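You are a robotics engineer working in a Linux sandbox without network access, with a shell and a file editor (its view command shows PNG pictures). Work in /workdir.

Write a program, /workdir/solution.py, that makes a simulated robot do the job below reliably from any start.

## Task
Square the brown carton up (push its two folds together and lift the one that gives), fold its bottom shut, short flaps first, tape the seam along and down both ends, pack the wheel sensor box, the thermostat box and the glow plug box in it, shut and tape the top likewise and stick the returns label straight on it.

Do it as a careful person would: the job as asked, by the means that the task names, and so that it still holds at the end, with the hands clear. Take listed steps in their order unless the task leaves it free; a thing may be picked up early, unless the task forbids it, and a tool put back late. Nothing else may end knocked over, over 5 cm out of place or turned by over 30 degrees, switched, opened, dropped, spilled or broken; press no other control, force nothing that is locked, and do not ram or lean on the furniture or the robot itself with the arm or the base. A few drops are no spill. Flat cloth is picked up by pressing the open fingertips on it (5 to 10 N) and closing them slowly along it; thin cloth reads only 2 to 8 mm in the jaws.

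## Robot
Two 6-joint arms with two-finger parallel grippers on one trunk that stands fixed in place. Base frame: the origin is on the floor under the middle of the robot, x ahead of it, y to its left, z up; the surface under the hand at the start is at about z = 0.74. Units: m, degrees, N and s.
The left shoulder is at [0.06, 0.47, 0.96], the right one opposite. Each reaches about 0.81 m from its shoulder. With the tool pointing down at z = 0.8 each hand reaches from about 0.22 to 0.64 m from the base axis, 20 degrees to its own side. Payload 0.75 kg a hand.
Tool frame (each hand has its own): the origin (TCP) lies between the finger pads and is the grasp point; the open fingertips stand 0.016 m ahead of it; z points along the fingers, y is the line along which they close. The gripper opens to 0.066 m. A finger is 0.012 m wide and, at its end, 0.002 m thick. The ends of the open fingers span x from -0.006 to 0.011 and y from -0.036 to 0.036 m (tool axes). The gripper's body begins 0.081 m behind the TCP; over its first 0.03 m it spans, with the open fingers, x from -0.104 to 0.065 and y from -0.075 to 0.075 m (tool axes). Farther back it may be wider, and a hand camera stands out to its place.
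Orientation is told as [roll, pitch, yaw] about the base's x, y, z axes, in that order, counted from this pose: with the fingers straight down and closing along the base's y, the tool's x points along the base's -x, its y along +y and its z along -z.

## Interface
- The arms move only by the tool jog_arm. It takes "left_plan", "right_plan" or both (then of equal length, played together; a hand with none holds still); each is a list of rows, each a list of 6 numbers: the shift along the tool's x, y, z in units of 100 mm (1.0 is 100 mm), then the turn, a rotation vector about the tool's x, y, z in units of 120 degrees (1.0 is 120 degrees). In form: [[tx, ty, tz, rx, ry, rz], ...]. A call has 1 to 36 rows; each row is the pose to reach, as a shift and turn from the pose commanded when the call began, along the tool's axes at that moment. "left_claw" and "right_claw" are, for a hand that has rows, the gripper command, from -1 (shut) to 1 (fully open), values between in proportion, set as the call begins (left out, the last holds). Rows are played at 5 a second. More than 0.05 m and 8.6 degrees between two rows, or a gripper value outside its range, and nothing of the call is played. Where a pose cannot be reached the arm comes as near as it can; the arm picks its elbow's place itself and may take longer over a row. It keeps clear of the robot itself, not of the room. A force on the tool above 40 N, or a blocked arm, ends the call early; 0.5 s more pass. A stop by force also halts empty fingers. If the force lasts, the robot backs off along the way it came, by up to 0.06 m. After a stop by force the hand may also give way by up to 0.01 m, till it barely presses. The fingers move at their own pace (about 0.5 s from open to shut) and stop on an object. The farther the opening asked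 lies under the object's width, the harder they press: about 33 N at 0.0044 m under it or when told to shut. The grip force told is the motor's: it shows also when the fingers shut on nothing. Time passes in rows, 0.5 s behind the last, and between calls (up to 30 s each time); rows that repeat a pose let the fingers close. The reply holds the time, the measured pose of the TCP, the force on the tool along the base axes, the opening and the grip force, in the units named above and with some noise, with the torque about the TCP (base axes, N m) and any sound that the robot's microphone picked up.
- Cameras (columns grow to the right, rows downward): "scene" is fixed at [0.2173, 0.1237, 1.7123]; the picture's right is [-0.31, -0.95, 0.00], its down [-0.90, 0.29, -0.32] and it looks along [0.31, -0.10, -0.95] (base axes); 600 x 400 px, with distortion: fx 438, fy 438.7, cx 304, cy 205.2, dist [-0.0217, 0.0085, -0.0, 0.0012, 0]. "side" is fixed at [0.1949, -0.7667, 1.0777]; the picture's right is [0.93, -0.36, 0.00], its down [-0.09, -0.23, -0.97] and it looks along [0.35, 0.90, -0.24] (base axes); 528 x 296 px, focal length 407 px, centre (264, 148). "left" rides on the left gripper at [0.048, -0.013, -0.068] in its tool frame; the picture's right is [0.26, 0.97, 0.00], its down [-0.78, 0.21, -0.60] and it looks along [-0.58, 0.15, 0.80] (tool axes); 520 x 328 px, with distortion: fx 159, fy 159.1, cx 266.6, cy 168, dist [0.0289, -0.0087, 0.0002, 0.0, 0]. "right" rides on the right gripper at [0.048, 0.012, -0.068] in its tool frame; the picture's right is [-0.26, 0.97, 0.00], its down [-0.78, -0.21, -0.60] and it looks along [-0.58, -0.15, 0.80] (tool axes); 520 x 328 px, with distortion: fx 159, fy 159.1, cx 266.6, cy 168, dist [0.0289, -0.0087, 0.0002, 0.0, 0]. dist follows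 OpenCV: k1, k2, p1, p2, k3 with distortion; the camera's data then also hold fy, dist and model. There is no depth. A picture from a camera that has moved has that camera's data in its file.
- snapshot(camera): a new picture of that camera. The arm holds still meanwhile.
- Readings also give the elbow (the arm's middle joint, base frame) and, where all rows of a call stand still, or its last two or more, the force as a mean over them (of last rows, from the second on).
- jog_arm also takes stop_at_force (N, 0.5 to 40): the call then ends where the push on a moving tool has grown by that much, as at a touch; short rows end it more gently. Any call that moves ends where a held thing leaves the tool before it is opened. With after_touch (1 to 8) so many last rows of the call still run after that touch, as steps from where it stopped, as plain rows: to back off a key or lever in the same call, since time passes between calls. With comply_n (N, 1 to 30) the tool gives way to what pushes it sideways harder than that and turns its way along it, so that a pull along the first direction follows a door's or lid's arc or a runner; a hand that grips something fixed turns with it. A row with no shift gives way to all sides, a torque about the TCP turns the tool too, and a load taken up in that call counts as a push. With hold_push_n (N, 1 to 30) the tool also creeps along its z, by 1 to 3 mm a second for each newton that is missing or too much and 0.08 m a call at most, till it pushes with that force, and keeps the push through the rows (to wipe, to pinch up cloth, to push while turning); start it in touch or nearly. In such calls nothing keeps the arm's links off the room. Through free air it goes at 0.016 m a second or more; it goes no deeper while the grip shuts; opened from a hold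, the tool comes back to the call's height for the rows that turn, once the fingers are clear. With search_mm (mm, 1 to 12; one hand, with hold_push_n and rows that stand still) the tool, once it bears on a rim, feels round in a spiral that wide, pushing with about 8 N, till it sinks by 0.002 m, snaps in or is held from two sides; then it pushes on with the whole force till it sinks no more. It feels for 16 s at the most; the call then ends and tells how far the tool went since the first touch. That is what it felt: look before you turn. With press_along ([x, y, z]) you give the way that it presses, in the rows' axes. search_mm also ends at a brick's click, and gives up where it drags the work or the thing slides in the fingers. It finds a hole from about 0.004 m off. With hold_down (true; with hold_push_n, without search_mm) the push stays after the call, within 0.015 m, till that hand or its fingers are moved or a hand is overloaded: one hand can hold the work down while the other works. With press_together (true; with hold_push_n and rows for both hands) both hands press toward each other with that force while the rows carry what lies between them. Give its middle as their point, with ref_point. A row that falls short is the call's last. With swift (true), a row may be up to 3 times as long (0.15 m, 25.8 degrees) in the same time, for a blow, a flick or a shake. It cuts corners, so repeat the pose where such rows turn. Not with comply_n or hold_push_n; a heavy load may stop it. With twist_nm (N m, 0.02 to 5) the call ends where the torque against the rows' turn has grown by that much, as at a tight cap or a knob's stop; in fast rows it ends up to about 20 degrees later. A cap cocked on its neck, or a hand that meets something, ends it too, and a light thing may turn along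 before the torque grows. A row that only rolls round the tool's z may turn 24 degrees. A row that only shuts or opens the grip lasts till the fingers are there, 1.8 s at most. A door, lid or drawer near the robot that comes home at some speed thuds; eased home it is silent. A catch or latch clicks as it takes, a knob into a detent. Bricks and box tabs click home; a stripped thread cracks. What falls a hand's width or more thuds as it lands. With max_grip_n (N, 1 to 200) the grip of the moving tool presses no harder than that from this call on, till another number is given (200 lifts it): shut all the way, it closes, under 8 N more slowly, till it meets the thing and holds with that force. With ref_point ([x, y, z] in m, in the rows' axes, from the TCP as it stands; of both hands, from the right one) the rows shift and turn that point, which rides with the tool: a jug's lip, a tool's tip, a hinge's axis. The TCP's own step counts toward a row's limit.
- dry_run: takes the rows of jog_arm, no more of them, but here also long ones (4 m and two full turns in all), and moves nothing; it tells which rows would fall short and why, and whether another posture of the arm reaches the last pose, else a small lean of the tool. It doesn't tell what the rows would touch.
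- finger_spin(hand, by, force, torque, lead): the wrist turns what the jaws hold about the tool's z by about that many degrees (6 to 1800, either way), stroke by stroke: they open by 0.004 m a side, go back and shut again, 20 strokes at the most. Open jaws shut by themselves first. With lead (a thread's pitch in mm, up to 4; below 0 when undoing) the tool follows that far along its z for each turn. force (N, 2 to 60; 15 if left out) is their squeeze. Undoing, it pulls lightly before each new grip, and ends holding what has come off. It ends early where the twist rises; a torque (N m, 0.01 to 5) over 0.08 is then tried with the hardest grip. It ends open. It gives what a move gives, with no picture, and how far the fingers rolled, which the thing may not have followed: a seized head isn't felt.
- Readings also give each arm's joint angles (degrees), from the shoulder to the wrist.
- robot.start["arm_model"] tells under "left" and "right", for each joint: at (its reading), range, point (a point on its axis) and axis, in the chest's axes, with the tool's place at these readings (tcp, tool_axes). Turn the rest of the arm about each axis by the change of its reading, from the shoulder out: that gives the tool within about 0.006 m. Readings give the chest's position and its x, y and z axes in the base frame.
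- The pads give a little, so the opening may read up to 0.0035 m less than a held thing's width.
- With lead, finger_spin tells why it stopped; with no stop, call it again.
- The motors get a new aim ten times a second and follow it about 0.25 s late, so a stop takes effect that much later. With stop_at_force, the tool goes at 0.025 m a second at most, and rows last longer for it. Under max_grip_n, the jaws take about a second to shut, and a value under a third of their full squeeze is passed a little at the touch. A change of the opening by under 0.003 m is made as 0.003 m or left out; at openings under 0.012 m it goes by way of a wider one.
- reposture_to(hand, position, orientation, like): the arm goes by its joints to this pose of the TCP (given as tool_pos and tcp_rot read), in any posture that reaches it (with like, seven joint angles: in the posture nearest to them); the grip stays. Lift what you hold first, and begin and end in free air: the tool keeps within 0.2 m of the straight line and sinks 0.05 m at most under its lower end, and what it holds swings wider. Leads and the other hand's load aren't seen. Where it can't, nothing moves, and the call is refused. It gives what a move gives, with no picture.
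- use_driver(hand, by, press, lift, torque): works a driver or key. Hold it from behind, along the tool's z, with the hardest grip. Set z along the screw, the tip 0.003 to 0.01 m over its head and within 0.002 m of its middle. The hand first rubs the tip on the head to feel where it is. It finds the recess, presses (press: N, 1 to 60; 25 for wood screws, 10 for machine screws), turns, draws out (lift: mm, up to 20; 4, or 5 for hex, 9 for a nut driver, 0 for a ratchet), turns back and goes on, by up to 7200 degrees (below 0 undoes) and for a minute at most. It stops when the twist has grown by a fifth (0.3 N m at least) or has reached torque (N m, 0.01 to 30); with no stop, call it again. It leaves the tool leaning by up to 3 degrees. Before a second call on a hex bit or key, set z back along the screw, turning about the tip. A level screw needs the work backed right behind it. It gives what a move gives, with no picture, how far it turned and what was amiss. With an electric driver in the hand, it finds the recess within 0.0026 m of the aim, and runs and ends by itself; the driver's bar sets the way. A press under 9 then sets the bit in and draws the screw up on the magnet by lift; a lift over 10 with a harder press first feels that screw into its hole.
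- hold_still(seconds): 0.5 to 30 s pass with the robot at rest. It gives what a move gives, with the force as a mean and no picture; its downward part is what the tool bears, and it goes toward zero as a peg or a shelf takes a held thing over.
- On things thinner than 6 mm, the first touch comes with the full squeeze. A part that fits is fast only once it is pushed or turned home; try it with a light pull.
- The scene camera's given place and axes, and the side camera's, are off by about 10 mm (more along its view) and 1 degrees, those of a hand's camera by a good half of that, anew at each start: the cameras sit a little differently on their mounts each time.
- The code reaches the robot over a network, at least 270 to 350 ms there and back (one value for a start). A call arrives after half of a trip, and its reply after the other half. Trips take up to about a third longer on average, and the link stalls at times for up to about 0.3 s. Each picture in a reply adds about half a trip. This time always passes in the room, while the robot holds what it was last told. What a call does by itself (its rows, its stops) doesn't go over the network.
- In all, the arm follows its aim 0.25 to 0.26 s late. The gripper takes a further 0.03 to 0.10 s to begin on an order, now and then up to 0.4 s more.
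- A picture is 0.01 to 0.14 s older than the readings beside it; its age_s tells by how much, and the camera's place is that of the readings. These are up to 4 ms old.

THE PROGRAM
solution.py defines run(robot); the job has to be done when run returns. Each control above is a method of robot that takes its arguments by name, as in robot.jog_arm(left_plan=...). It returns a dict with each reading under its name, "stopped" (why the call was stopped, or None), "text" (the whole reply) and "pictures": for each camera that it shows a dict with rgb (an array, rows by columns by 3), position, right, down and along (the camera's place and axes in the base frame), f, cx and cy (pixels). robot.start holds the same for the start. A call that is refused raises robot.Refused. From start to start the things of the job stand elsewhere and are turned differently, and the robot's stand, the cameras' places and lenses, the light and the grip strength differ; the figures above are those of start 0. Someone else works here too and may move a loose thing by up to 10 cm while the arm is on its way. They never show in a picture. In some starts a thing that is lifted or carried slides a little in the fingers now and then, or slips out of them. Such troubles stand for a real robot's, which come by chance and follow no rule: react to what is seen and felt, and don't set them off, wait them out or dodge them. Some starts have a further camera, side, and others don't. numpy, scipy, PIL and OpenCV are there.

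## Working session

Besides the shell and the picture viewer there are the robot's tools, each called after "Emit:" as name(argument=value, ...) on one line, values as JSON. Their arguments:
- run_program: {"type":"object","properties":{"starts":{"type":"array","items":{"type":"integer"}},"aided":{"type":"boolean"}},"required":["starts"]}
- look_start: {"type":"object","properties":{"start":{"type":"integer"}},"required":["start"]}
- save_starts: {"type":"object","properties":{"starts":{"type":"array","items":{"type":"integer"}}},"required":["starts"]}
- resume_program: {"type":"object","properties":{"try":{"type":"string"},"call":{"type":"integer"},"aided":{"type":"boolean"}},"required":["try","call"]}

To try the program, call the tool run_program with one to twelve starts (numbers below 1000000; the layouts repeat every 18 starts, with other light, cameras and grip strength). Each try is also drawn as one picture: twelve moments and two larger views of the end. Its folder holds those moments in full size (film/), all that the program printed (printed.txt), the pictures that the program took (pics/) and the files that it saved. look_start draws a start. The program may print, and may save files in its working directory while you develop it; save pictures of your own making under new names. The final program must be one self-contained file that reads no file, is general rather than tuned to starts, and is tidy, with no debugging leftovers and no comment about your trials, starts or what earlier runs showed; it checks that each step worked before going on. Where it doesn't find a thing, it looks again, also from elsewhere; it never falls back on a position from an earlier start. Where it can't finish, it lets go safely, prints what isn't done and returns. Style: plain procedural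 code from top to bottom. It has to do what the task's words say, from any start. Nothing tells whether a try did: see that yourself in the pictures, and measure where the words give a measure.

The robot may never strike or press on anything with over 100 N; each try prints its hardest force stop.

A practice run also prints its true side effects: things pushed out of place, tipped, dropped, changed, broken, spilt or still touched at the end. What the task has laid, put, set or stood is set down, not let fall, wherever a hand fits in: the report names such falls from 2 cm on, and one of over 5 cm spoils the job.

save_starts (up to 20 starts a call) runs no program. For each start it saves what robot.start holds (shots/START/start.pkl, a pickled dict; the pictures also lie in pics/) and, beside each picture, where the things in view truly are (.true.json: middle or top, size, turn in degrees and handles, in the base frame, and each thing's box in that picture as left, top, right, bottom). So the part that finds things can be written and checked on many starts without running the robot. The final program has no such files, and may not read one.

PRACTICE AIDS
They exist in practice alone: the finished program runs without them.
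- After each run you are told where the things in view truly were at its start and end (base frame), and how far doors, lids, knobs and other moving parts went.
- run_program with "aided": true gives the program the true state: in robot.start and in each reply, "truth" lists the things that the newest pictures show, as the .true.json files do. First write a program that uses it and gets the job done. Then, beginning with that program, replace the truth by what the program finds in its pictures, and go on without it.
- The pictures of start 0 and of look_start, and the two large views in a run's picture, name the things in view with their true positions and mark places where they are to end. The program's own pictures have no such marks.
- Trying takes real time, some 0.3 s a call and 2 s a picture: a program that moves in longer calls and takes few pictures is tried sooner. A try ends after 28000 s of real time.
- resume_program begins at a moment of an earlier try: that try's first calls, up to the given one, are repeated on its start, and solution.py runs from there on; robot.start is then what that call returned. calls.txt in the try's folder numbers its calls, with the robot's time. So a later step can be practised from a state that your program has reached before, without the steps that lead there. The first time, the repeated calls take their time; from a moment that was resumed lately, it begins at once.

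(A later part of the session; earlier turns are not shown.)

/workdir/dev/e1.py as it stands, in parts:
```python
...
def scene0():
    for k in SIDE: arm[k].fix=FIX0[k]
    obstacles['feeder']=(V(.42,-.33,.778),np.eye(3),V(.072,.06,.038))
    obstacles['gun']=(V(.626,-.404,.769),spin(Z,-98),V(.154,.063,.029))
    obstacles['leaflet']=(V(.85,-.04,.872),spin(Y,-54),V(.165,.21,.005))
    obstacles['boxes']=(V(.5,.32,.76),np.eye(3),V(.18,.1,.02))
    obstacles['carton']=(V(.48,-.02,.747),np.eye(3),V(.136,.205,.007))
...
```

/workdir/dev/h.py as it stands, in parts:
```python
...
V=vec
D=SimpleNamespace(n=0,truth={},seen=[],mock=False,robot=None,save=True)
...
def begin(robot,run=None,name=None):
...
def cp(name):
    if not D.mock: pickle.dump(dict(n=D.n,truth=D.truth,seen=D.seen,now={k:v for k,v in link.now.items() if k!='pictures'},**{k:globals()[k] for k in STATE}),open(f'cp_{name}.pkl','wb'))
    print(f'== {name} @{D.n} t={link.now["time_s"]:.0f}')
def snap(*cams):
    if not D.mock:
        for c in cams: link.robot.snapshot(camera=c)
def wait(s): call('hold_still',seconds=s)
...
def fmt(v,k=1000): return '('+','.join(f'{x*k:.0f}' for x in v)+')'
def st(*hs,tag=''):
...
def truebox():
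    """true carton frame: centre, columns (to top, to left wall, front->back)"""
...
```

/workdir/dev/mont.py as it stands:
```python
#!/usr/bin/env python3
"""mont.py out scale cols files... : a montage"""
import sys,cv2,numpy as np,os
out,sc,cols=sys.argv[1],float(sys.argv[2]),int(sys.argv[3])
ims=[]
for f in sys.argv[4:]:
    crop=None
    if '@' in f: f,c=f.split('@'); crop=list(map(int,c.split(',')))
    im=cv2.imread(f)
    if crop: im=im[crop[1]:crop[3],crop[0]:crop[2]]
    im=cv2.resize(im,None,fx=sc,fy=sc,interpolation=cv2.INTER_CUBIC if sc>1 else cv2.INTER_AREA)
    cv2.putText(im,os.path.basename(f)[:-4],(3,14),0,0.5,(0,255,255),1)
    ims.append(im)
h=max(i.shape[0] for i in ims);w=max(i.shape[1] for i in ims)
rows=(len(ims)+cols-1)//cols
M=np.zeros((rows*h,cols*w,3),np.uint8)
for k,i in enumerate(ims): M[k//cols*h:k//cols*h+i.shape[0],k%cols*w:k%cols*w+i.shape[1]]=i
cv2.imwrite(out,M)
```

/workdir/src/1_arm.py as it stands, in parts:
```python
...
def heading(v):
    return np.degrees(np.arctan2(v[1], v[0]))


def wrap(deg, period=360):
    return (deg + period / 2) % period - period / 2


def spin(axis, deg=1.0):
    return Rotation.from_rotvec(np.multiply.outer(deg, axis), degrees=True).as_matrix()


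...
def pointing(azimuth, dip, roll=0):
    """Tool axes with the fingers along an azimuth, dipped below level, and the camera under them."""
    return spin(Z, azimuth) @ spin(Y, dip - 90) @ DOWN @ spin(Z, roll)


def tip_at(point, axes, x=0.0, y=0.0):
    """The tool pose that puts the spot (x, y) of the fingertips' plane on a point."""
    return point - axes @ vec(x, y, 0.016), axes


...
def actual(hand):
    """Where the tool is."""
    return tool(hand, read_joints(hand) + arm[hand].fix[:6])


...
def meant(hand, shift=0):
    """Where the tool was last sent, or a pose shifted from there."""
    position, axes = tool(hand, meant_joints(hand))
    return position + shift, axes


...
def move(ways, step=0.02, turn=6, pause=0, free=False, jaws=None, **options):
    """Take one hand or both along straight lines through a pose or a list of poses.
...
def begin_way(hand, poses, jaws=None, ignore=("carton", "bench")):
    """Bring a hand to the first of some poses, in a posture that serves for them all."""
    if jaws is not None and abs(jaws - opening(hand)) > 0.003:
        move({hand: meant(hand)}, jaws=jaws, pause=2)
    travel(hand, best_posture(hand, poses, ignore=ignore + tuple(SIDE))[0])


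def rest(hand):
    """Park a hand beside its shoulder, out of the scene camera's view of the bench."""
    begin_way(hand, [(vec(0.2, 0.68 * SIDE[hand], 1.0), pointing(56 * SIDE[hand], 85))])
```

```bash
cd /workdir
cat >> dev/e1.py <<'E'
def two(ps): return {k:[p[k] for p in ps] for k in SIDE}
def upright():
    """centre and level axes (long side nearest +x first) of the true carton"""
    c,A=truebox();return c,spin(Z,wrap(heading(A[:,1]),180))
GRIP=(V(.195,.033,.004),np.eye(3))
def gun_tool(p,G): return p+G@GRIP[0],G@GRIP[1]
def gun_axes(d,pitch):
    a=d*cos(pitch)+Z*sin(pitch);b=Z*cos(pitch)-d*sin(pitch);return np.c_[a,b,np.cross(a,b)]
def gst():
    if not D.mock:
        p,R=actual('right');G=R@GRIP[1].T;r=p-G@GRIP[0];t=D.truth.get('red tape gun')
        if 'red tape gun' in D.seen: print('   roller',fmt(r),'gun centre',fmt((V(*t['centre'])-r)@G),'handle',fmt((V(*t['handles'][0])-r)@G),t['tilt'],link.now['right_moment'])
E
cat > solution.py <<'E'
import sys; sys.path.insert(0,'/workdir/dev')
from e1 import *
def run(robot):
    begin(robot,'027_start0','short')
    c,A=truebox()
    obstacles['carton']=(c,A,V(.137,.125,.09))
    rest('right')
    def yw(t,up=0):
        T=spin(Z,t);cc=c+(V(.46,0,c[2])-c)*min(1,t/40)
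        return cc+T@V(.087,.07,.124+up),T@pointing(-90,55)
    W=[yw(0,.05),yw(0)]+[yw(t,.002) for t in range(0,91,10)]
    begin_way('left',W,.03);move({'left':W[1]},step=.01);move({'left':W[1]},jaws=0,pause=5)
    move({'left':W[2:]},step=.012);st('left')
    move({'left':yw(90)},jaws=.03,pause=3);move({'left':yw(90,.05)},free=True);snap('scene');st()
    cp('yawed')
    c,T=(V(.46,0,.876),np.eye(3)) if D.mock else upright()
    obstacles['carton']=(c,T,V(.125,.09,.137))
    def lg(a,off=0):
        o={}
        for k,s in SIDE.items():
            d=T[:,1]*s;R=T@(pointing(-20,50) if s>0 else pointing(90,45));f=Z*cos(a)-d*sin(a);n=d*cos(a)+Z*sin(a)
            o[k]=tip_at(c+T@V(-.06 if s>0 else -.05,0,.0505)+d*.087+f*(.075 if s>0 else np.interp(a,(45,90),(.07,.05)))+n*(.008+off),R)
        return o
    for k in SIDE: begin_way(k,two([lg(0,.02),lg(45),lg(90)])[k],0)
    move(two([lg(t) for t in np.arange(0,91,5)]));st(*SIDE);snap('side','scene','left')
E
python dev/mock.py 2>&1 | tail
```

```text
== yawed @65 t=20
```

Emit:
resume_program(try="027_start0", call=57, aided=true)

```text
start 0: the program crashed; ended at 304 s after 14 calls; force stops 1, the hardest at 40 N; side effects: returns carton back bottom is still touched; returns carton front bottom is still touched; picture: runs/028_start0/film.png
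truly, at the start (base frame, m): brown carton middle [0.48, 0.065, 0.742], turned -90.0 degrees; wheel sensor box middle [0.374, 0.247, 0.758], turned -176.0 degrees; brown carton inside top [0.435, 0.065, 0.828], turned -90.0 degrees; thermostat box middle [0.511, 0.342, 0.76], turned -53.0 degrees; glow plug box middle [0.623, 0.282, 0.754], turned 59.0 degrees; returns label middle [0.405, -0.33, 0.815], turned -90.0 degrees; brown carton back bottom flap middle [0.386, -0.105, 0.752], turned to 0.0 degrees (shut 90.0, open 0.0); brown carton right bottom flap middle [0.39, -0.14, 0.745], turned to -0.0 degrees (shut 90.0, open 0.0); brown carton front bottom flap middle [0.386, 0.065, 0.742], turned to 0.0 degrees (shut 90.0, open 0.0); brown carton back wall middle [0.48, -0.105, 0.752], turned to 178.0 degrees (shut 90.0, open 0.0); brown carton left bottom flap middle [0.39, 0.1, 0.749], turned to 0.0 degrees (shut 90.0, open 0.0); brown carton left wall middle [0.48, 0.1, 0.749], turned to 2.0 degrees (shut 90.0, open 0.0); brown carton back top flap middle [0.574, -0.105, 0.752], turned to 0.0 degrees (shut 90.0, open 0.0); brown carton right top flap middle [0.57, -0.14, 0.745], turned to -0.0 degrees (shut 90.0, open 0.0); brown carton front top flap middle [0.574, 0.065, 0.742], turned to 0.0 degrees (shut 90.0, open 0.0); brown carton left top flap middle [0.57, 0.1, 0.749], turned to 0.0 degrees (shut 90.0, open 0.0)
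truly, at the end (base frame, m): brown carton middle [0.475, -0.088, 0.876], turned 1.0 degrees; wheel sensor box middle [0.373, 0.264, 0.758], turned -176.0 degrees; brown carton inside top [0.473, -0.001, 0.921], turned 1.0 degrees; thermostat box middle [0.511, 0.342, 0.76], turned -53.0 degrees; glow plug box middle [0.623, 0.288, 0.754], turned 59.0 degrees; returns label middle [0.405, -0.33, 0.815], turned -90.0 degrees; brown carton front bottom flap middle [0.474, -0.066, 0.964], turned to 30.4 degrees (shut 90.0, open 0.0); brown carton back bottom flap middle [0.473, 0.065, 0.965], turned to 29.3 degrees (shut 90.0, open 0.0); brown carton left bottom flap middle [0.395, -0.002, 0.927], turned to 85.3 degrees (shut 90.0, open 0.0); brown carton left wall middle [0.352, -0.003, 0.876], turned to 89.9 degrees (shut 90.0, open 0.0); brown carton back wall middle [0.472, 0.086, 0.876], turned to 90.1 degrees (shut 90.0, open 0.0); brown carton right bottom flap middle [0.552, 0.0, 0.927], turned to 85.1 degrees (shut 90.0, open 0.0); brown carton front top flap middle [0.475, -0.087, 0.783], turned to 1.4 degrees (shut 90.0, open 0.0); brown carton right wall middle [0.595, 0.0, 0.876], turned to 89.9 degrees (shut 90.0, open 0.0); brown carton left top flap middle [0.353, -0.003, 0.787], turned to 1.3 degrees (shut 90.0, open 0.0); brown carton back top flap middle [0.472, 0.086, 0.783], turned to -1.0 degrees (shut 90.0, open 0.0)
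truly, parts that move: brown carton back bottom flap turns from 90 (shut) to 0 (open) degrees: 0 at the start, -0.4 to 29.8 on the way, 29.3 at the end; brown carton right bottom flap turns from 90 (shut) to 0 (open) degrees: -0 at the start, -0 to 136.9 on the way, 85.1 at the end; brown carton front bottom flap turns from 90 (shut) to 0 (open) degrees: 0 at the start, 0 to 30.7 on the way, 30.4 at the end; brown carton back wall turns from 90 (shut) to 0 (open) degrees: 178 at the start, 90.1 to 178 on the way, 90.1 at the end; brown carton left bottom flap turns from 90 (shut) to 0 (open) degrees: 0 at the start, 0 to 136.8 on the way, 85.3 at the end; brown carton left wall turns from 90 (shut) to 0 (open) degrees: 2 at the start, 2 to 89.9 on the way, 89.9 at the end; brown carton back top flap turns from 90 (shut) to 0 (open) degrees: 0 at the start, -1 to 0 on the way, -1 at the end; brown carton right top flap turns from 90 (shut) to 0 (open) degrees: -0 at the start, -0 to -0 on the way, 0 at the end
[63] l:e=(0,-2,1) F=(-4,7,-0) o=2.9 C=(448,-88,877) y-1 t90 w=88 b:83/83/0/0 t:1/?/0/-0
[66] C=(448,-87,876) y-1 t90 w=88 b:83/83/0/0 t:1/?/0/-0
== yawed @66 t=287
[71] ['stopped in row 15 (left hand): the force on the tool passed its limit at 40 N (the readings are from after the stop); the commanded pose is now the measured one']
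Traceback (most recent call last):
  File "solution.py", line 25, in run
    move(two([lg(t) for t in np.arange(0,91,5)]));st(*SIDE);snap('side','scene','left')
    ~~~~^^^^^^^^^^^^^^^^^^^^^^^^^^^^^^^^^^^^^^^^^
  File "/workdir/src/1_arm.py", line 243, in move
    follow({hand: path[1:] + path[-1:] * pause for hand, path in paths.items()}, **options)
    ~~~~~~^^^^^^^^^^^^^^^^^^^^^^^^^^^^^^^^^^^^^^^^^^^^^^^^^^^^^^^^^^^^^^^^^^^^^^^^^^^^^^^^^
  File "/workdir/src/1_arm.py", line 220, in follow
    raise Trouble(reply["stopped"] or "a move fell short")
h.Trouble: stopped in row 15 (left hand): the force on the tool passed its limit at 40 N (the readings are from after the stop); the commanded pose is now the measured one
```

```bash
cd /workdir && python dev/mont.py v/a.png 1.3 2 runs/028_start0/s0*.png
```

```text
(no output)
```

View /workdir/v/a.png

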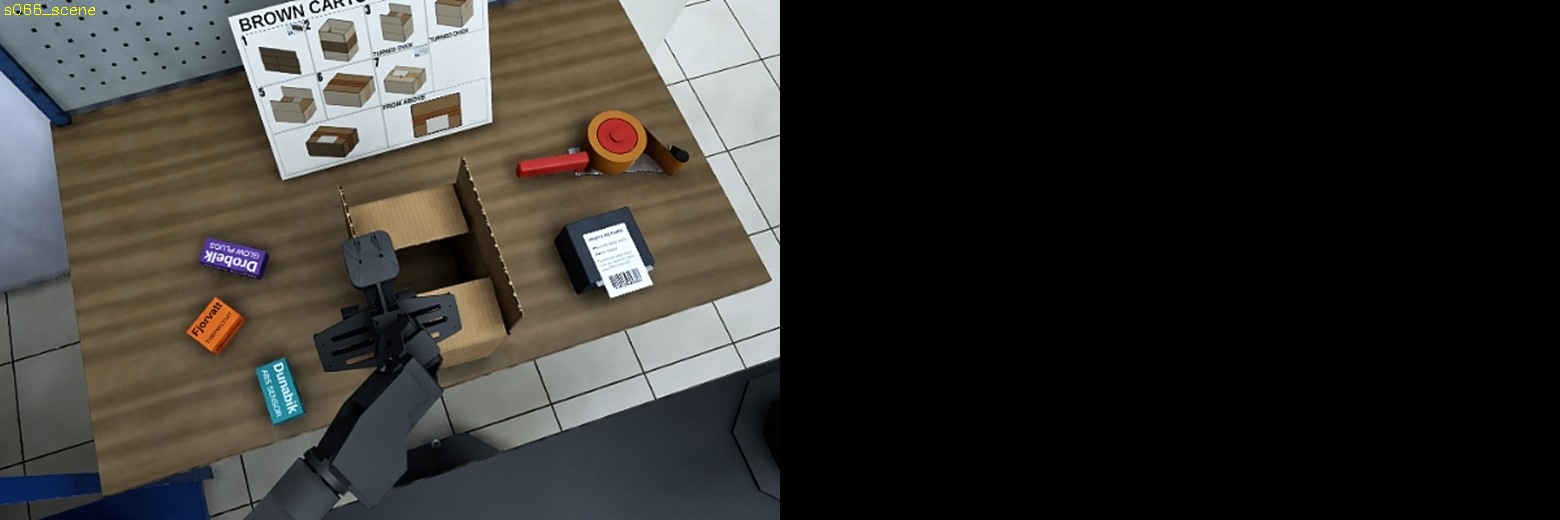

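```bash
cd /workdir
cp solution.py dev/e_yaw.py
cat > solution.py <<'E'
import sys; sys.path.insert(0,'/workdir/dev')
from e1 import *
def run(robot):
    begin(robot,'026_start0','up')
    c,A=truebox()
    obstacles['carton']=(c,A,V(.137,.125,.09))
    def fl(a,off=0):
        o={}
        for k,s in SIDE.items():
            d=A[:,1]*s;R=pointing(heading(-d),np.interp(a,(0,90,150),(45,55,75)));f=Z*cos(a)-d*sin(a);n=d*cos(a)+Z*sin(a)
            o[k]=tip_at(c+Z*.0465+d*.1215+f*np.interp(a,(90,135),(.06,.04))+n*(.002+off),R,np.interp(a,(30,60),(-.006,.006)))
        return o
    for k in SIDE: begin_way(k,two([fl(0,.025),fl(60),fl(165)])[k],0)
    last=0
    for a in(140,150,160,170):
        move(two([fl(t) for t in np.arange(last,a+1,5)]));wait(12);st(*SIDE,tag=a)
        if a==150: snap('side')
        last=70
        move(two([fl(t) for t in np.arange(a,last-1,-10)]));st()
    move({k:meant(k,V(0,s*.05,.1)) for k,s in SIDE.items()},free=True)
    cp('short')
E
python dev/mock.py 2>&1 | tail
```

```text
== short @56 t=95
```

Emit:
resume_program(try="026_start0", call=37, aided=true)

```text
start 0: the program ran to its end; ended at 228 s after 20 calls; force stops 0; side effects: none; picture: runs/029_start0/film.png
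truly, at the start (base frame, m): brown carton middle [0.48, 0.065, 0.742], turned -90.0 degrees; wheel sensor box middle [0.374, 0.247, 0.758], turned -176.0 degrees; brown carton inside top [0.435, 0.065, 0.828], turned -90.0 degrees; thermostat box middle [0.511, 0.342, 0.76], turned -53.0 degrees; glow plug box middle [0.623, 0.282, 0.754], turned 59.0 degrees; returns label middle [0.405, -0.33, 0.815], turned -90.0 degrees; brown carton back bottom flap middle [0.386, -0.105, 0.752], turned to 0.0 degrees (shut 90.0, open 0.0); brown carton right bottom flap middle [0.39, -0.14, 0.745], turned to -0.0 degrees (shut 90.0, open 0.0); brown carton front bottom flap middle [0.386, 0.065, 0.742], turned to 0.0 degrees (shut 90.0, open 0.0); brown carton back wall middle [0.48, -0.105, 0.752], turned to 178.0 degrees (shut 90.0, open 0.0); brown carton left bottom flap middle [0.39, 0.1, 0.749], turned to 0.0 degrees (shut 90.0, open 0.0); brown carton left wall middle [0.48, 0.1, 0.749], turned to 2.0 degrees (shut 90.0, open 0.0); brown carton back top flap middle [0.574, -0.105, 0.752], turned to 0.0 degrees (shut 90.0, open 0.0); brown carton right top flap middle [0.57, -0.14, 0.745], turned to -0.0 degrees (shut 90.0, open 0.0); brown carton front top flap middle [0.574, 0.065, 0.742], turned to 0.0 degrees (shut 90.0, open 0.0); brown carton left top flap middle [0.57, 0.1, 0.749], turned to 0.0 degrees (shut 90.0, open 0.0)
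truly, at the end (base frame, m): brown carton middle [0.314, 0.0, 0.876], turned -90.0 degrees; wheel sensor box middle [0.373, 0.264, 0.758], turned -176.0 degrees; brown carton inside top [0.401, 0.0, 0.921], turned -90.0 degrees; thermostat box middle [0.511, 0.342, 0.76], turned -53.0 degrees; glow plug box middle [0.623, 0.288, 0.754], turned 59.0 degrees; returns label middle [0.405, -0.33, 0.815], turned -90.0 degrees; brown carton right bottom flap middle [0.402, -0.079, 0.92], turned to 93.6 degrees (shut 90.0, open 0.0); brown carton left bottom flap middle [0.4, 0.078, 0.92], turned to 93.7 degrees (shut 90.0, open 0.0); brown carton back bottom flap middle [0.488, -0.001, 0.97], turned to -0.4 degrees (shut 90.0, open 0.0); brown carton front bottom flap middle [0.314, 0.0, 0.97], turned to 0.0 degrees (shut 90.0, open 0.0); brown carton left wall middle [0.4, 0.121, 0.876], turned to 89.4 degrees (shut 90.0, open 0.0); brown carton right wall middle [0.402, -0.122, 0.876], turned to 89.4 degrees (shut 90.0, open 0.0); brown carton back wall middle [0.488, -0.001, 0.876], turned to 90.6 degrees (shut 90.0, open 0.0); brown carton left top flap middle [0.4, 0.12, 0.787], turned to 1.3 degrees (shut 90.0, open 0.0); brown carton right top flap middle [0.402, -0.122, 0.787], turned to 0.0 degrees (shut 90.0, open 0.0); brown carton back top flap middle [0.488, -0.001, 0.783], turned to -0.0 degrees (shut 90.0, open 0.0)
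truly, parts that move: brown carton back bottom flap turns from 90 (shut) to 0 (open) degrees: 0 at the start, -0.4 to 0 on the way, -0.4 at the end; brown carton right bottom flap turns from 90 (shut) to 0 (open) degrees: -0 at the start, -0 to 153.2 on the way, 93.6 at the end; brown carton front bottom flap turns from 90 (shut) to 0 (open) degrees: 0 at the start, 0 to 0 on the way, 0 at the end; brown carton back wall turns from 90 (shut) to 0 (open) degrees: 178 at the start, 90.6 to 178 on the way, 90.6 at the end; brown carton left bottom flap turns from 90 (shut) to 0 (open) degrees: 0 at the start, 0 to 153.3 on the way, 93.7 at the end; brown carton left wall turns from 90 (shut) to 0 (open) degrees: 2 at the start, 2 to 89.4 on the way, 89.4 at the end; brown carton back top flap turns from 90 (shut) to 0 (open) degrees: 0 at the start, -0.3 to 0 on the way, -0 at the end; brown carton right top flap turns from 90 (shut) to 0 (open) degrees: -0 at the start, -0 to -0 on the way, 0 at the end
[45]140 l:e=(-3,-5,4) F=(-6,3,2) o=0.0 r:e=(-2,5,7) F=(-5,-2,2) o=0.0 C=(317,0,876) y-90 t90 w=89 b:134/132/0/-0 t:1/0/2/?
[46] C=(317,1,876) y-90 t90 w=89 b:81/80/0/-0 t:1/0/?/-0
[48]150 l:e=(-3,-5,3) F=(-4,1,2) o=0.0 r:e=(-3,6,5) F=(-5,-3,2) o=0.0 C=(317,1,876) y-90 t90 w=89 b:144/143/0/-0 t:1/0/2/?
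[50] C=(317,1,876) y-90 t90 w=89 b:88/87/0/-0 t:1/0/?/0
[52]160 l:e=(-3,-6,5) F=(6,-10,1) o=0.0 r:e=(-2,5,5) F=(7,10,0) o=0.0 C=(317,1,876) y-90 t90 w=89 b:153/153/0/-0 t:1/0/2/?
[53] C=(317,1,876) y-90 t90 w=89 b:94/94/0/-0 t:1/0/?/0
[55]170 l:e=(-6,-12,8) F=(7,-18,3) o=0.0 r:e=(-6,12,7) F=(8,19,1) o=0.0 C=(314,0,876) y-90 t90 w=89 b:153/153/0/-0 t:1/0/?/-0
[56] C=(314,0,876) y-90 t90 w=89 b:94/94/0/-0 t:1/0/?/0
== short @57 t=227
```

```bash
cd /workdir
cp solution.py dev/e_short.py
sed "s/027_start0/029_start0/; s/V(.46,0,c\[2\])/V(.465,0,c[2])/" dev/e_yaw.py > solution.py
cat >> solution.py <<'E'
    hold=lambda z:tip_at(c+T@V(-.07,.008,.0525+z),T@pointing(0,50),.006)
    move({'left':hold(.004)},step=.005,turn=3)
    move({'left':hold(.004)},jaws=.06,pause=4);st(*SIDE)
    move({'left':hold(-.012)},step=.004);st(*SIDE)
    move({'right':meant('right',V(0,-.06,.06))},free=True);st('left');snap('side','scene','left')
    cp('held')
    a=V(cos(82),sin(82),0);G0=np.c_[a,np.cross(-Z,a),-Z];g0=V(.556,-.536,.769)
    W=[gun_tool(g0+Z*.05,G0),gun_tool(g0,G0)]
    begin_way('right',W,.05,('gun',));move({'right':W[1]},step=.008)
    move({'right':W[1]},jaws=0,pause=6,max_grip_n=200);st('right');snap('scene');gst()
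    arm['right'].weight=3
    arm['right'].held=np.array([np.r_[(V(a,b,0)-GRIP[0])@GRIP[1],r] for a,b,r in((.12,.05,.03),(.1,.064,.058),(.005,.008,.032),(.04,.03,.035),(.25,.033,.02),(.28,.033,.02))])
    move({'right':[gun_tool(g0+Z*.04,G0),gun_tool(g0+V(-.03,0,.12),G0)]},step=.01,free=True);st('right');snap('scene','side','right');gst()
    cp('gun')
E
python dev/mock.py 2>&1 | tail
```

```text
== yawed @65 t=20
== held @74 t=42
MOCK [34] gun right -0.005
MOCK [35] gun right -0.032
MOCK [38] bench right -0.021
MOCK [38] gun right -0.079
== gun @80 t=62
```

Emit:
resume_program(try="029_start0", call=57, aided=true)

```text
start 0: the program ran to its end; ended at 302 s after 34 calls; force stops 0; side effects: returns carton back bottom is still touched; returns carton front bottom is still touched; returns gun is still touched; picture: runs/030_start0/film.png
truly, at the start (base frame, m): brown carton middle [0.48, 0.065, 0.742], turned -90.0 degrees; wheel sensor box middle [0.374, 0.247, 0.758], turned -176.0 degrees; brown carton inside top [0.435, 0.065, 0.828], turned -90.0 degrees; thermostat box middle [0.511, 0.342, 0.76], turned -53.0 degrees; glow plug box middle [0.623, 0.282, 0.754], turned 59.0 degrees; returns label middle [0.405, -0.33, 0.815], turned -90.0 degrees; brown carton back bottom flap middle [0.386, -0.105, 0.752], turned to 0.0 degrees (shut 90.0, open 0.0); brown carton right bottom flap middle [0.39, -0.14, 0.745], turned to -0.0 degrees (shut 90.0, open 0.0); brown carton front bottom flap middle [0.386, 0.065, 0.742], turned to 0.0 degrees (shut 90.0, open 0.0); brown carton back wall middle [0.48, -0.105, 0.752], turned to 178.0 degrees (shut 90.0, open 0.0); brown carton left bottom flap middle [0.39, 0.1, 0.749], turned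 to 0.0 degrees (shut 90.0, open 0.0); brown carton left wall middle [0.48, 0.1, 0.749], turned to 2.0 degrees (shut 90.0, open 0.0); brown carton back top flap middle [0.574, -0.105, 0.752], turned to 0.0 degrees (shut 90.0, open 0.0); brown carton right top flap middle [0.57, -0.14, 0.745], turned to -0.0 degrees (shut 90.0, open 0.0); brown carton front top flap middle [0.574, 0.065, 0.742], turned to 0.0 degrees (shut 90.0, open 0.0); brown carton left top flap middle [0.57, 0.1, 0.749], turned to 0.0 degrees (shut 90.0, open 0.0)
truly, at the end (base frame, m): brown carton middle [0.456, -0.099, 0.876], turned -4.0 degrees; wheel sensor box middle [0.373, 0.264, 0.758], turned -176.0 degrees; brown carton inside top [0.461, -0.013, 0.921], turned -4.0 degrees; thermostat box middle [0.511, 0.342, 0.76], turned -53.0 degrees; glow plug box middle [0.623, 0.288, 0.754], turned 59.0 degrees; returns label middle [0.405, -0.33, 0.815], turned -90.0 degrees; brown carton left bottom flap middle [0.383, -0.007, 0.92], turned to 93.6 degrees (shut 90.0, open 0.0); brown carton back bottom flap middle [0.464, 0.031, 0.927], turned to 90.5 degrees (shut 90.0, open 0.0); brown carton left wall middle [0.34, -0.004, 0.876], turned to 90.0 degrees (shut 90.0, open 0.0); red tape gun middle [0.595, -0.4, 0.847], turned -99.0 degrees; brown carton front bottom flap middle [0.458, -0.056, 0.927], turned to 89.6 degrees (shut 90.0, open 0.0); brown carton back wall middle [0.467, 0.074, 0.876], turned to 90.0 degrees (shut 90.0, open 0.0); brown carton right bottom flap middle [0.54, -0.018, 0.92], turned to 93.5 degrees (shut 90.0, open 0.0); brown carton left top flap middle [0.341, -0.004, 0.786], turned to 1.3 degrees (shut 90.0, open 0.0); label feeder middle [0.431, -0.33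, 0.777], turned -90.0 degrees; brown carton back top flap middle [0.467, 0.075, 0.783], turned to -0.7 degrees (shut 90.0, open 0.0)
truly, parts that move: brown carton back bottom flap turns from 90 (shut) to 0 (open) degrees: 0 at the start, -0.4 to 90.5 on the way, 90.5 at the end; brown carton right bottom flap turns from 90 (shut) to 0 (open) degrees: -0 at the start, -0 to 153.2 on the way, 93.5 at the end; brown carton front bottom flap turns from 90 (shut) to 0 (open) degrees: 0 at the start, 0 to 89.6 on the way, 89.6 at the end; brown carton back wall turns from 90 (shut) to 0 (open) degrees: 178 at the start, 90 to 178 on the way, 90 at the end; brown carton left bottom flap turns from 90 (shut) to 0 (open) degrees: 0 at the start, 0 to 153.3 on the way, 93.6 at the end; brown carton left wall turns from 90 (shut) to 0 (open) degrees: 2 at the start, 2 to 90 on the way, 90 at the end; brown carton back top flap turns from 90 (shut) to 0 (open) degrees: 0 at the start, -1.9 to 0 on the way, -0.7 at the end; brown carton right top flap turns from 90 (shut) to 0 (open) degrees: -0 at the start, -0 to -0 on the way, 0 at the end
[63] l:e=(-1,-1,1) F=(-4,8,-0) o=2.9 C=(453,-87,876) y-1 t90 w=88 b:94/94/0/-0 t:1/?/1/0
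[66] C=(454,-87,876) y-1 t90 w=88 b:94/94/0/-0 t:1/?/1/0
== yawed @66 t=250
[71] l:e=(3,-2,7) F=(2,-3,7) o=0.0 r:e=(3,1,10) F=(2,4,9) o=0.0 C=(456,-95,876) y-2 t90 w=88 b:94/94/81/84 t:1/?/6/-2
[76] l:e=(3,0,6) F=(-3,9,3) o=60.6 r:e=(3,-0,5) F=(1,1,7) o=0.0 C=(456,-98,876) y-4 t90 w=90 b:94/94/86/77 t:1/?/6/0
[77] l:e=(3,-2,13) F=(1,-2,11) o=60.3 r:e=(3,-1,2) F=(1,1,4) o=0.0 C=(456,-99,876) y-4 t90 w=90 b:94/94/89/90 t:1/?/6/-0
[78] l:e=(2,-2,12) F=(1,-0,11) o=60.3 C=(455,-99,876) y-4 t90 w=90 b:94/94/90/91 t:1/?/6/-1
== held @81 t=277
[86] r:e=(-1,-1,-3) F=(-10,-2,3) o=21.7 C=(456,-99,876) y-4 t90 w=90 b:94/94/90/91 t:1/?/?/-1
   roller (555,-537,767) gun centre (142,52,-3) handle (235,35,-3) 0 [0.1, -0.25, 0.02]
[88] r:e=(0,0,0) F=(12,3,-6) o=21.7 C=(456,-99,876) y-4 t90 w=90 b:94/94/90/91 t:1/?/?/-1
   roller (524,-536,884) gun centre (145,51,36) handle (221,35,-18) 35 [0.28, -0.2, 0.02]
== gun @91 t=300
```

```bash
cd /workdir && python dev/mont.py v/a.png 1.0 3 $(ls runs/030_start0/s0*.png | tail -9)
```

```text
(no output)
```

View /workdir/v/a.png

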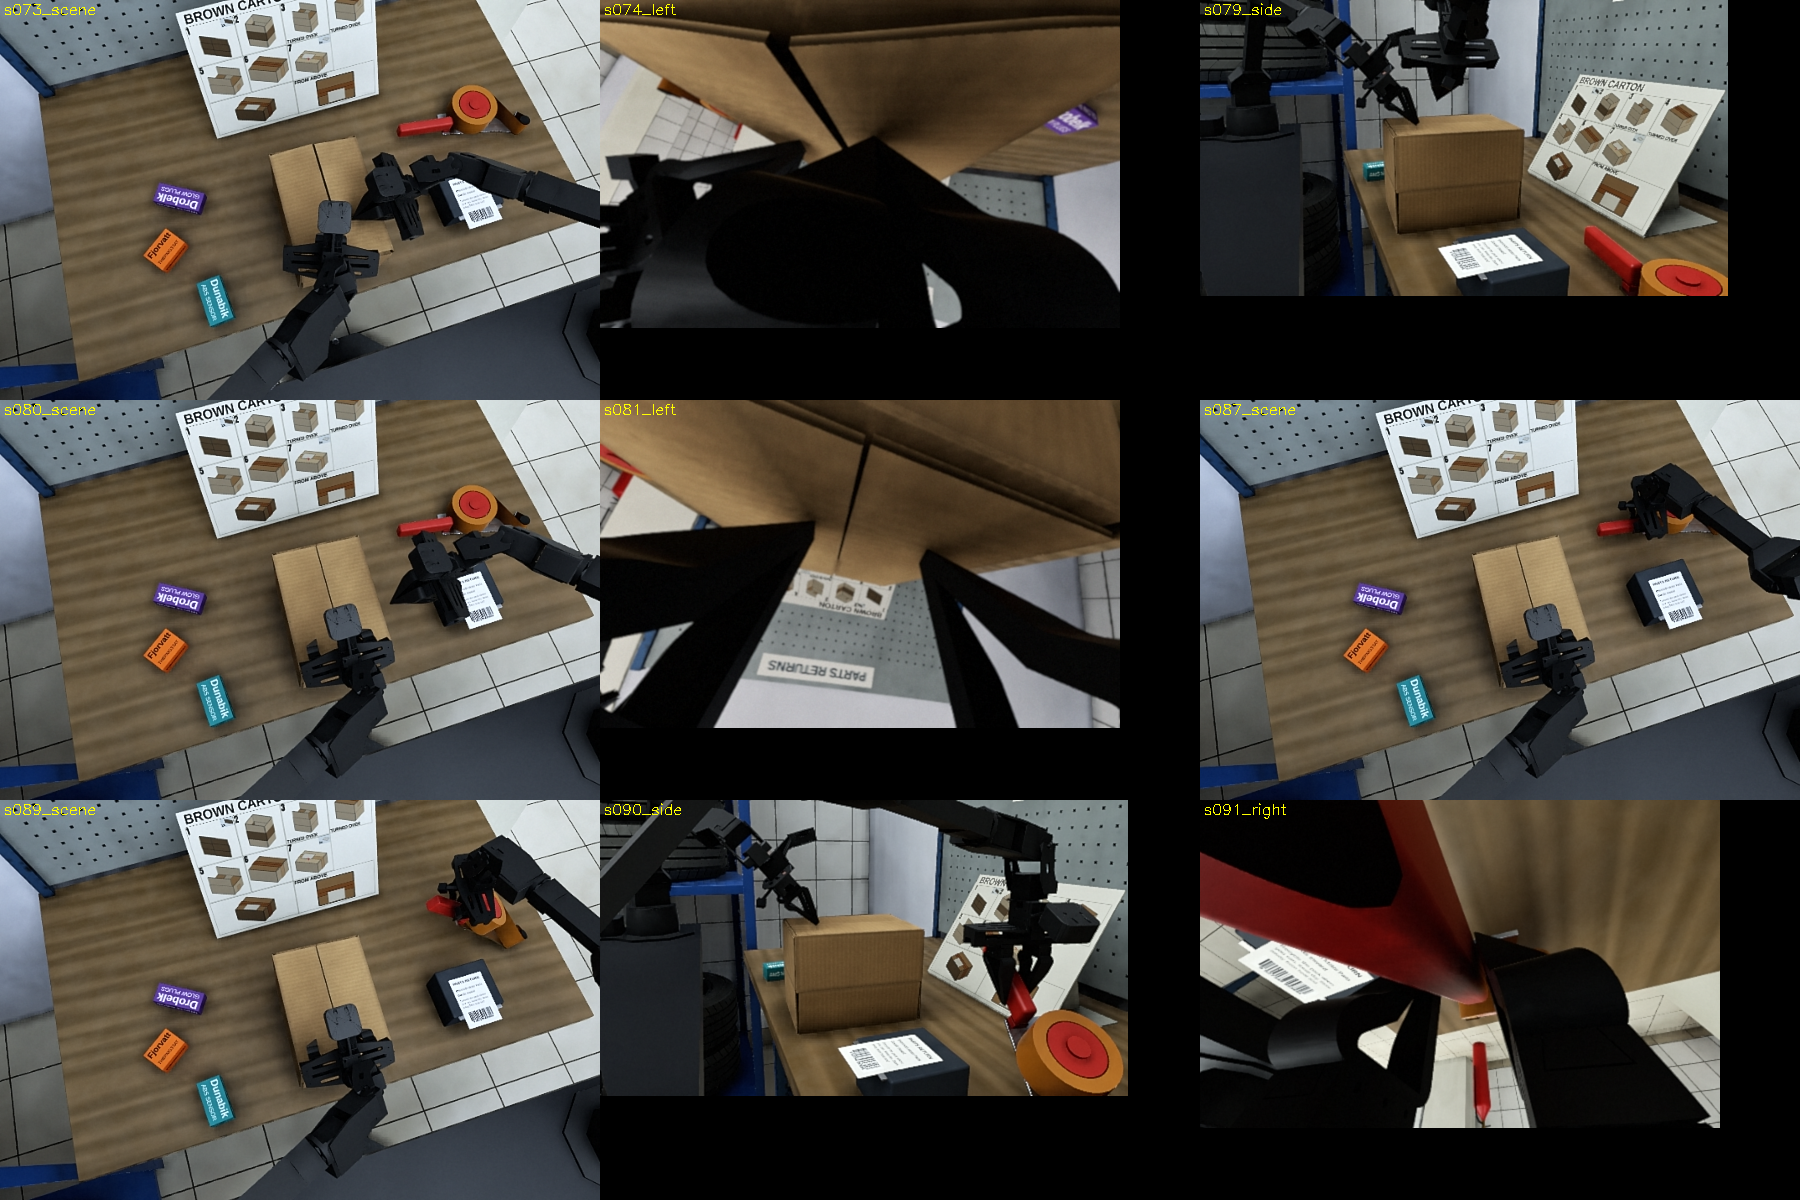

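```bash
cd /workdir
cp solution.py dev/e_hold.py
python - <<'E'
s=open('dev/e1.py').read()
s=s.replace("GRIP=(V(.195,.033,.004),np.eye(3))","GRIP=[V(.195,.034,.004),np.eye(3)]")
s+='''
def truegun():
    t=D.truth['red tape gun'];a=-V(cos(t['yaw']),sin(t['yaw']),0);G=np.c_[a,np.cross(-Z,a),-Z];return V(*t['handles'][0])-G@V(.234,.034,0),G
def gunheld(w=4):
    arm['right'].weight=w
    arm['right'].held=np.array([np.r_[(V(a,b,0)-GRIP[0])@GRIP[1],r] for a,b,r in((.12,.05,.03),(.1,.064,.055),(.005,.008,.03),(.04,.03,.035),(.25,.033,.02),(.28,.033,.02))])
'''
open('dev/e1.py','w').write(s)
E
cat > solution.py <<'E'
import sys; sys.path.insert(0,'/workdir/dev')
from e1 import *
def run(robot):
    begin(robot);scene0();del obstacles['gun']
    a=V(cos(82),sin(82),0);G0=np.c_[a,np.cross(-Z,a),-Z];g0=V(.556,-.536,.769)
    for ga,gc,tau in((.18,.008,0),(.185,.008,-20),(.2,.004,0),(.18,.008,30),(.18,.008,50),(.185,.004,62)):
        GRIP[:]=V(ga,.034,gc),spin(Y,-tau)
        W=[gun_tool(g0+Z*.06,G0),gun_tool(g0,G0)]
        begin_way('right',W,.045,('gun','bench','carton'));move({'right':W[1]},step=.008)
        move({'right':W[1]},jaws=0,pause=6,max_grip_n=200);st('right',tag=(ga,gc,tau));gst()
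        if ga==.2:
            T=spin(Z,25);g1=V(.62,-.43,.769)
            move({'right':gun_tool(g1+Z*.003,T@G0)},step=.01)
            g0,G0=g1,T@G0;W=[gun_tool(g0+Z*.06,G0),gun_tool(g0,G0)]
        else:
            move({'right':W[0]},step=.008);wait(3);st('right');snap('scene');gst();print(link.now['right_finger_force'] if not D.mock else '')
        move({'right':W[1]},step=.008);move({'right':W[1]},jaws=.045,pause=4);move({'right':W[0]},free=True);snap('scene')
        if not D.mock: g0,G0=truegun()
E
python dev/mock.py 2>&1 | tail
```

```text
    ~~~~~~~~~~~~~~~~~~~~~~~~~~~~~~~~~~~~~~~~~~~~~~~~~~~~~~~~~~~~~~~~~~~~~~~~~~~~~~~~~^^^^^^^^
  File "/workdir/solution.py", line 9, in run
    begin_way('right',W,.045,('gun','bench','carton'));move({'right':W[1]},step=.008)
    ~~~~~~~~~^^^^^^^^^^^^^^^^^^^^^^^^^^^^^^^^^^^^^^^^^
  File "/workdir/src/1_arm.py", line 347, in begin_way
    travel(hand, best_posture(hand, poses, ignore=ignore + tuple(SIDE))[0])
    ~~~~~~^^^^^^^^^^^^^^^^^^^^^^^^^^^^^^^^^^^^^^^^^^^^^^^^^^^^^^^^^^^^^^^^^
  File "/workdir/src/1_arm.py", line 334, in travel
    raise Trouble(f"a pose is out of the {hand} hand's reach")
h.Trouble: a pose is out of the right hand's reach
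```

```bash
cd /workdir && python - <<'E'
s=open('solution.py').read()
s=s.replace("((.18,.008,0),(.185,.008,-20),(.2,.004,0),","((.2,.004,-8),(.18,.008,0),(.185,.008,-20),")
s=s.replace("T=spin(Z,25);g1=V(.62,-.43,.769)","T=spin(Z,88);g1=V(.70,-.54,.769)")
s=s.replace("move({'right':gun_tool(g1+Z*.003,T@G0)},step=.01)","move({'right':[gun_tool(V(.76,-.53,.772),spin(Z,55)@G0),gun_tool(g1+Z*.003,T@G0)]},step=.01,turn=3)")
open('solution.py','w').write(s)
E
python dev/mock.py 2>&1 | tail
```

```text
MOCK [13] joint limit right [ 8. 71. 23.  7. 88. 53.]
```

```bash
cd /workdir && sed -i 's/V(.76,-.53,.772)/V(.73,-.53,.772)/' solution.py; python dev/mock.py 2>&1 | tail
```

```text
(no output)
```

Emit:
run_program(starts=[0], aided=true)

```text
start 0: the program crashed; ended at 116 s after 51 calls; force stops 0; side effects: returns label feed is still touched; picture: runs/031_start0/film.png
truly, at the start (base frame, m): brown carton middle [0.48, 0.065, 0.742], turned -90.0 degrees; wheel sensor box middle [0.374, 0.247, 0.758], turned -176.0 degrees; brown carton inside top [0.435, 0.065, 0.828], turned -90.0 degrees; thermostat box middle [0.511, 0.342, 0.76], turned -53.0 degrees; glow plug box middle [0.623, 0.282, 0.754], turned 59.0 degrees; returns label middle [0.405, -0.33, 0.815], turned -90.0 degrees; brown carton back bottom flap middle [0.386, -0.105, 0.752], turned to 0.0 degrees (shut 90.0, open 0.0); brown carton right bottom flap middle [0.39, -0.14, 0.745], turned to -0.0 degrees (shut 90.0, open 0.0); brown carton front bottom flap middle [0.386, 0.065, 0.742], turned to 0.0 degrees (shut 90.0, open 0.0); brown carton back wall middle [0.48, -0.105, 0.752], turned to 178.0 degrees (shut 90.0, open 0.0); brown carton left bottom flap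 middle [0.39, 0.1, 0.749], turned to 0.0 degrees (shut 90.0, open 0.0); brown carton left wall middle [0.48, 0.1, 0.749], turned to 2.0 degrees (shut 90.0, open 0.0); brown carton back top flap middle [0.574, -0.105, 0.752], turned to 0.0 degrees (shut 90.0, open 0.0); brown carton right top flap middle [0.57, -0.14, 0.745], turned to -0.0 degrees (shut 90.0, open 0.0); brown carton front top flap middle [0.574, 0.065, 0.742], turned to 0.0 degrees (shut 90.0, open 0.0); brown carton left top flap middle [0.57, 0.1, 0.749], turned to 0.0 degrees (shut 90.0, open 0.0)
truly, at the end (base frame, m): brown carton middle [0.48, 0.065, 0.742], turned -90.0 degrees; wheel sensor box middle [0.374, 0.247, 0.758], turned -176.0 degrees; brown carton inside top [0.435, 0.065, 0.828], turned -90.0 degrees; thermostat box middle [0.511, 0.342, 0.76], turned -53.0 degrees; glow plug box middle [0.623, 0.282, 0.754], turned 59.0 degrees; returns label middle [0.381, -0.333, 0.815], turned -110.0 degrees; red tape gun middle [0.584, -0.442, 0.769], turned -6.0 degrees; label feeder middle [0.406, -0.342, 0.777], turned -110.0 degrees; brown carton right top flap middle [0.57, -0.14, 0.745], turned to -0.0 degrees (shut 90.0, open 0.0); brown carton right bottom flap middle [0.39, -0.14, 0.745], turned to -0.0 degrees (shut 90.0, open 0.0); brown carton back top flap middle [0.574, -0.105, 0.752], turned to 0.0 degrees (shut 90.0, open 0.0); brown carton back wall middle [0.48, -0.105, 0.752], turned to 178.0 degrees (shut 90.0, open 0.0); brown carton left wall middle [0.48, 0.1, 0.749], turned to 2.0 degrees (shut 90.0, open 0.0); brown carton left bottom flap middle [0.39, 0.1, 0.749], turned to 0.0 degrees (shut 90.0, open 0.0); brown carton left top flap middle [0.57, 0.1, 0.749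], turned to 0.0 degrees (shut 90.0, open 0.0); brown carton back bottom flap middle [0.386, -0.105, 0.752], turned to 0.0 degrees (shut 90.0, open 0.0)
truly, parts that move: brown carton back bottom flap turns from 90 (shut) to 0 (open) degrees: 0 at the start, 0 to 0 on the way, 0 at the end; brown carton right bottom flap turns from 90 (shut) to 0 (open) degrees: -0 at the start, -0 to -0 on the way, -0 at the end; brown carton front bottom flap turns from 90 (shut) to 0 (open) degrees: 0 at the start, 0 to 0 on the way, 0 at the end; brown carton back wall turns from 90 (shut) to 0 (open) degrees: 178 at the start, 178 to 178 on the way, 178 at the end; brown carton left bottom flap turns from 90 (shut) to 0 (open) degrees: 0 at the start, 0 to 0 on the way, 0 at the end; brown carton left wall turns from 90 (shut) to 0 (open) degrees: 2 at the start, 2 to 2 on the way, 2 at the end; brown carton back top flap turns from 90 (shut) to 0 (open) degrees: 0 at the start, 0 to 0 on the way, 0 at the end; brown carton right top flap turns from 90 (shut) to 0 (open) degrees: -0 at the start, -0 to -0 on the way, -0 at the end
6,1) 0 [0.15, 0.06, -0.05]
[12](0.18, 0.008, 0) r:e=(1,0,-1) F=(-7,-1,2) o=22.0 C=(480,65,742) y-90 t0 w=2 b:0/0/0/? t:0/0/?/0
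   roller (702,-541,768) gun centre (141,54,-1) handle (235,38,-1) 0 [0.17, -0.2, -0.04]
[14] r:e=(-3,0,-9) F=(0,-0,-10) o=21.7 C=(480,65,742) y-90 t0 w=2 b:0/0/0/? t:0/0/?/0
   roller (698,-542,818) gun centre (138,55,11) handle (227,38,-15) 17 [-0.08, 0.03, -0.02]
32.8
[22](0.185, 0.008, -20) r:e=(4,2,3) F=(-2,-0,8) o=22.3 C=(480,65,742) y-90 t0 w=2 b:0/0/?/0 t:0/0/?/0
   roller (706,-536,773) gun centre (133,52,3) handle (228,39,2) 0 [0.03, 0.19, -0.04]
[24] r:e=(-1,1,-9) F=(0,0,-8) o=21.7 C=(480,65,742) y-90 t0 w=2 b:0/0/0/? t:0/0/?/0
   roller (701,-538,817) gun centre (134,55,16) handle (225,38,-4) 14 [-0.03, 0.05, 0.0]
33.1
[32](0.18, 0.008, 30) r:e=(1,-0,0) F=(-5,-0,5) o=22.0 C=(480,65,742) y-90 t0 w=2 b:0/0/?/0 t:0/0/?/0
   roller (713,-536,769) gun centre (140,56,0) handle (234,39,0) 0 [-0.31, -0.09, -0.13]
[34] r:e=(-4,-0,-9) F=(0,-0,-10) o=21.7 C=(480,65,742) y-90 t0 w=2 b:0/0/0/? t:0/0/?/0
   roller (708,-535,816) gun centre (139,56,2) handle (233,39,-1) 3 [0.04, 0.06, 0.03]
33.0
[42](0.18, 0.008, 50) r:e=(0,1,-0) F=(-3,-1,3) o=22.6 C=(480,65,742) y-90 t0 w=2 b:0/0/?/0 t:0/0/?/0
   roller (714,-528,769) gun centre (143,59,-0) handle (234,33,-1) 0 [-0.02, 0.18, -0.07]
[44] r:e=(-4,2,-10) F=(7,1,-11) o=22.6 C=(480,65,742) y-90 t0 w=2 b:0/0/?/0 t:0/0/?/0
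   roller (710,-527,815) gun centre (143,58,1) handle (235,33,-1) 3 [-0.16, 0.12, -0.05]
33.2
[51] ['right hand out of reach, approached as far as the arm can: row 4 (row 4: joint 6 at its end (1 is at the shoulder); short by 0.009 m and 1.0 degrees)']
Traceback (most recent call last):
  File "solution.py", line 9, in run
    begin_way('right',W,.045,('gun','bench','carton'));move({'right':W[1]},step=.008)
                                                       ~~~~^^^^^^^^^^^^^^^^^^^^^^^^^^
  File "/workdir/src/1_arm.py", line 243, in move
    follow({hand: path[1:] + path[-1:] * pause for hand, path in paths.items()}, **options)
    ~~~~~~^^^^^^^^^^^^^^^^^^^^^^^^^^^^^^^^^^^^^^^^^^^^^^^^^^^^^^^^^^^^^^^^^^^^^^^^^^^^^^^^^
  File "/workdir/src/1_arm.py", line 220, in follow
    raise Trouble(reply["stopped"] or "a move fell short")
h.Trouble: a move fell short
```

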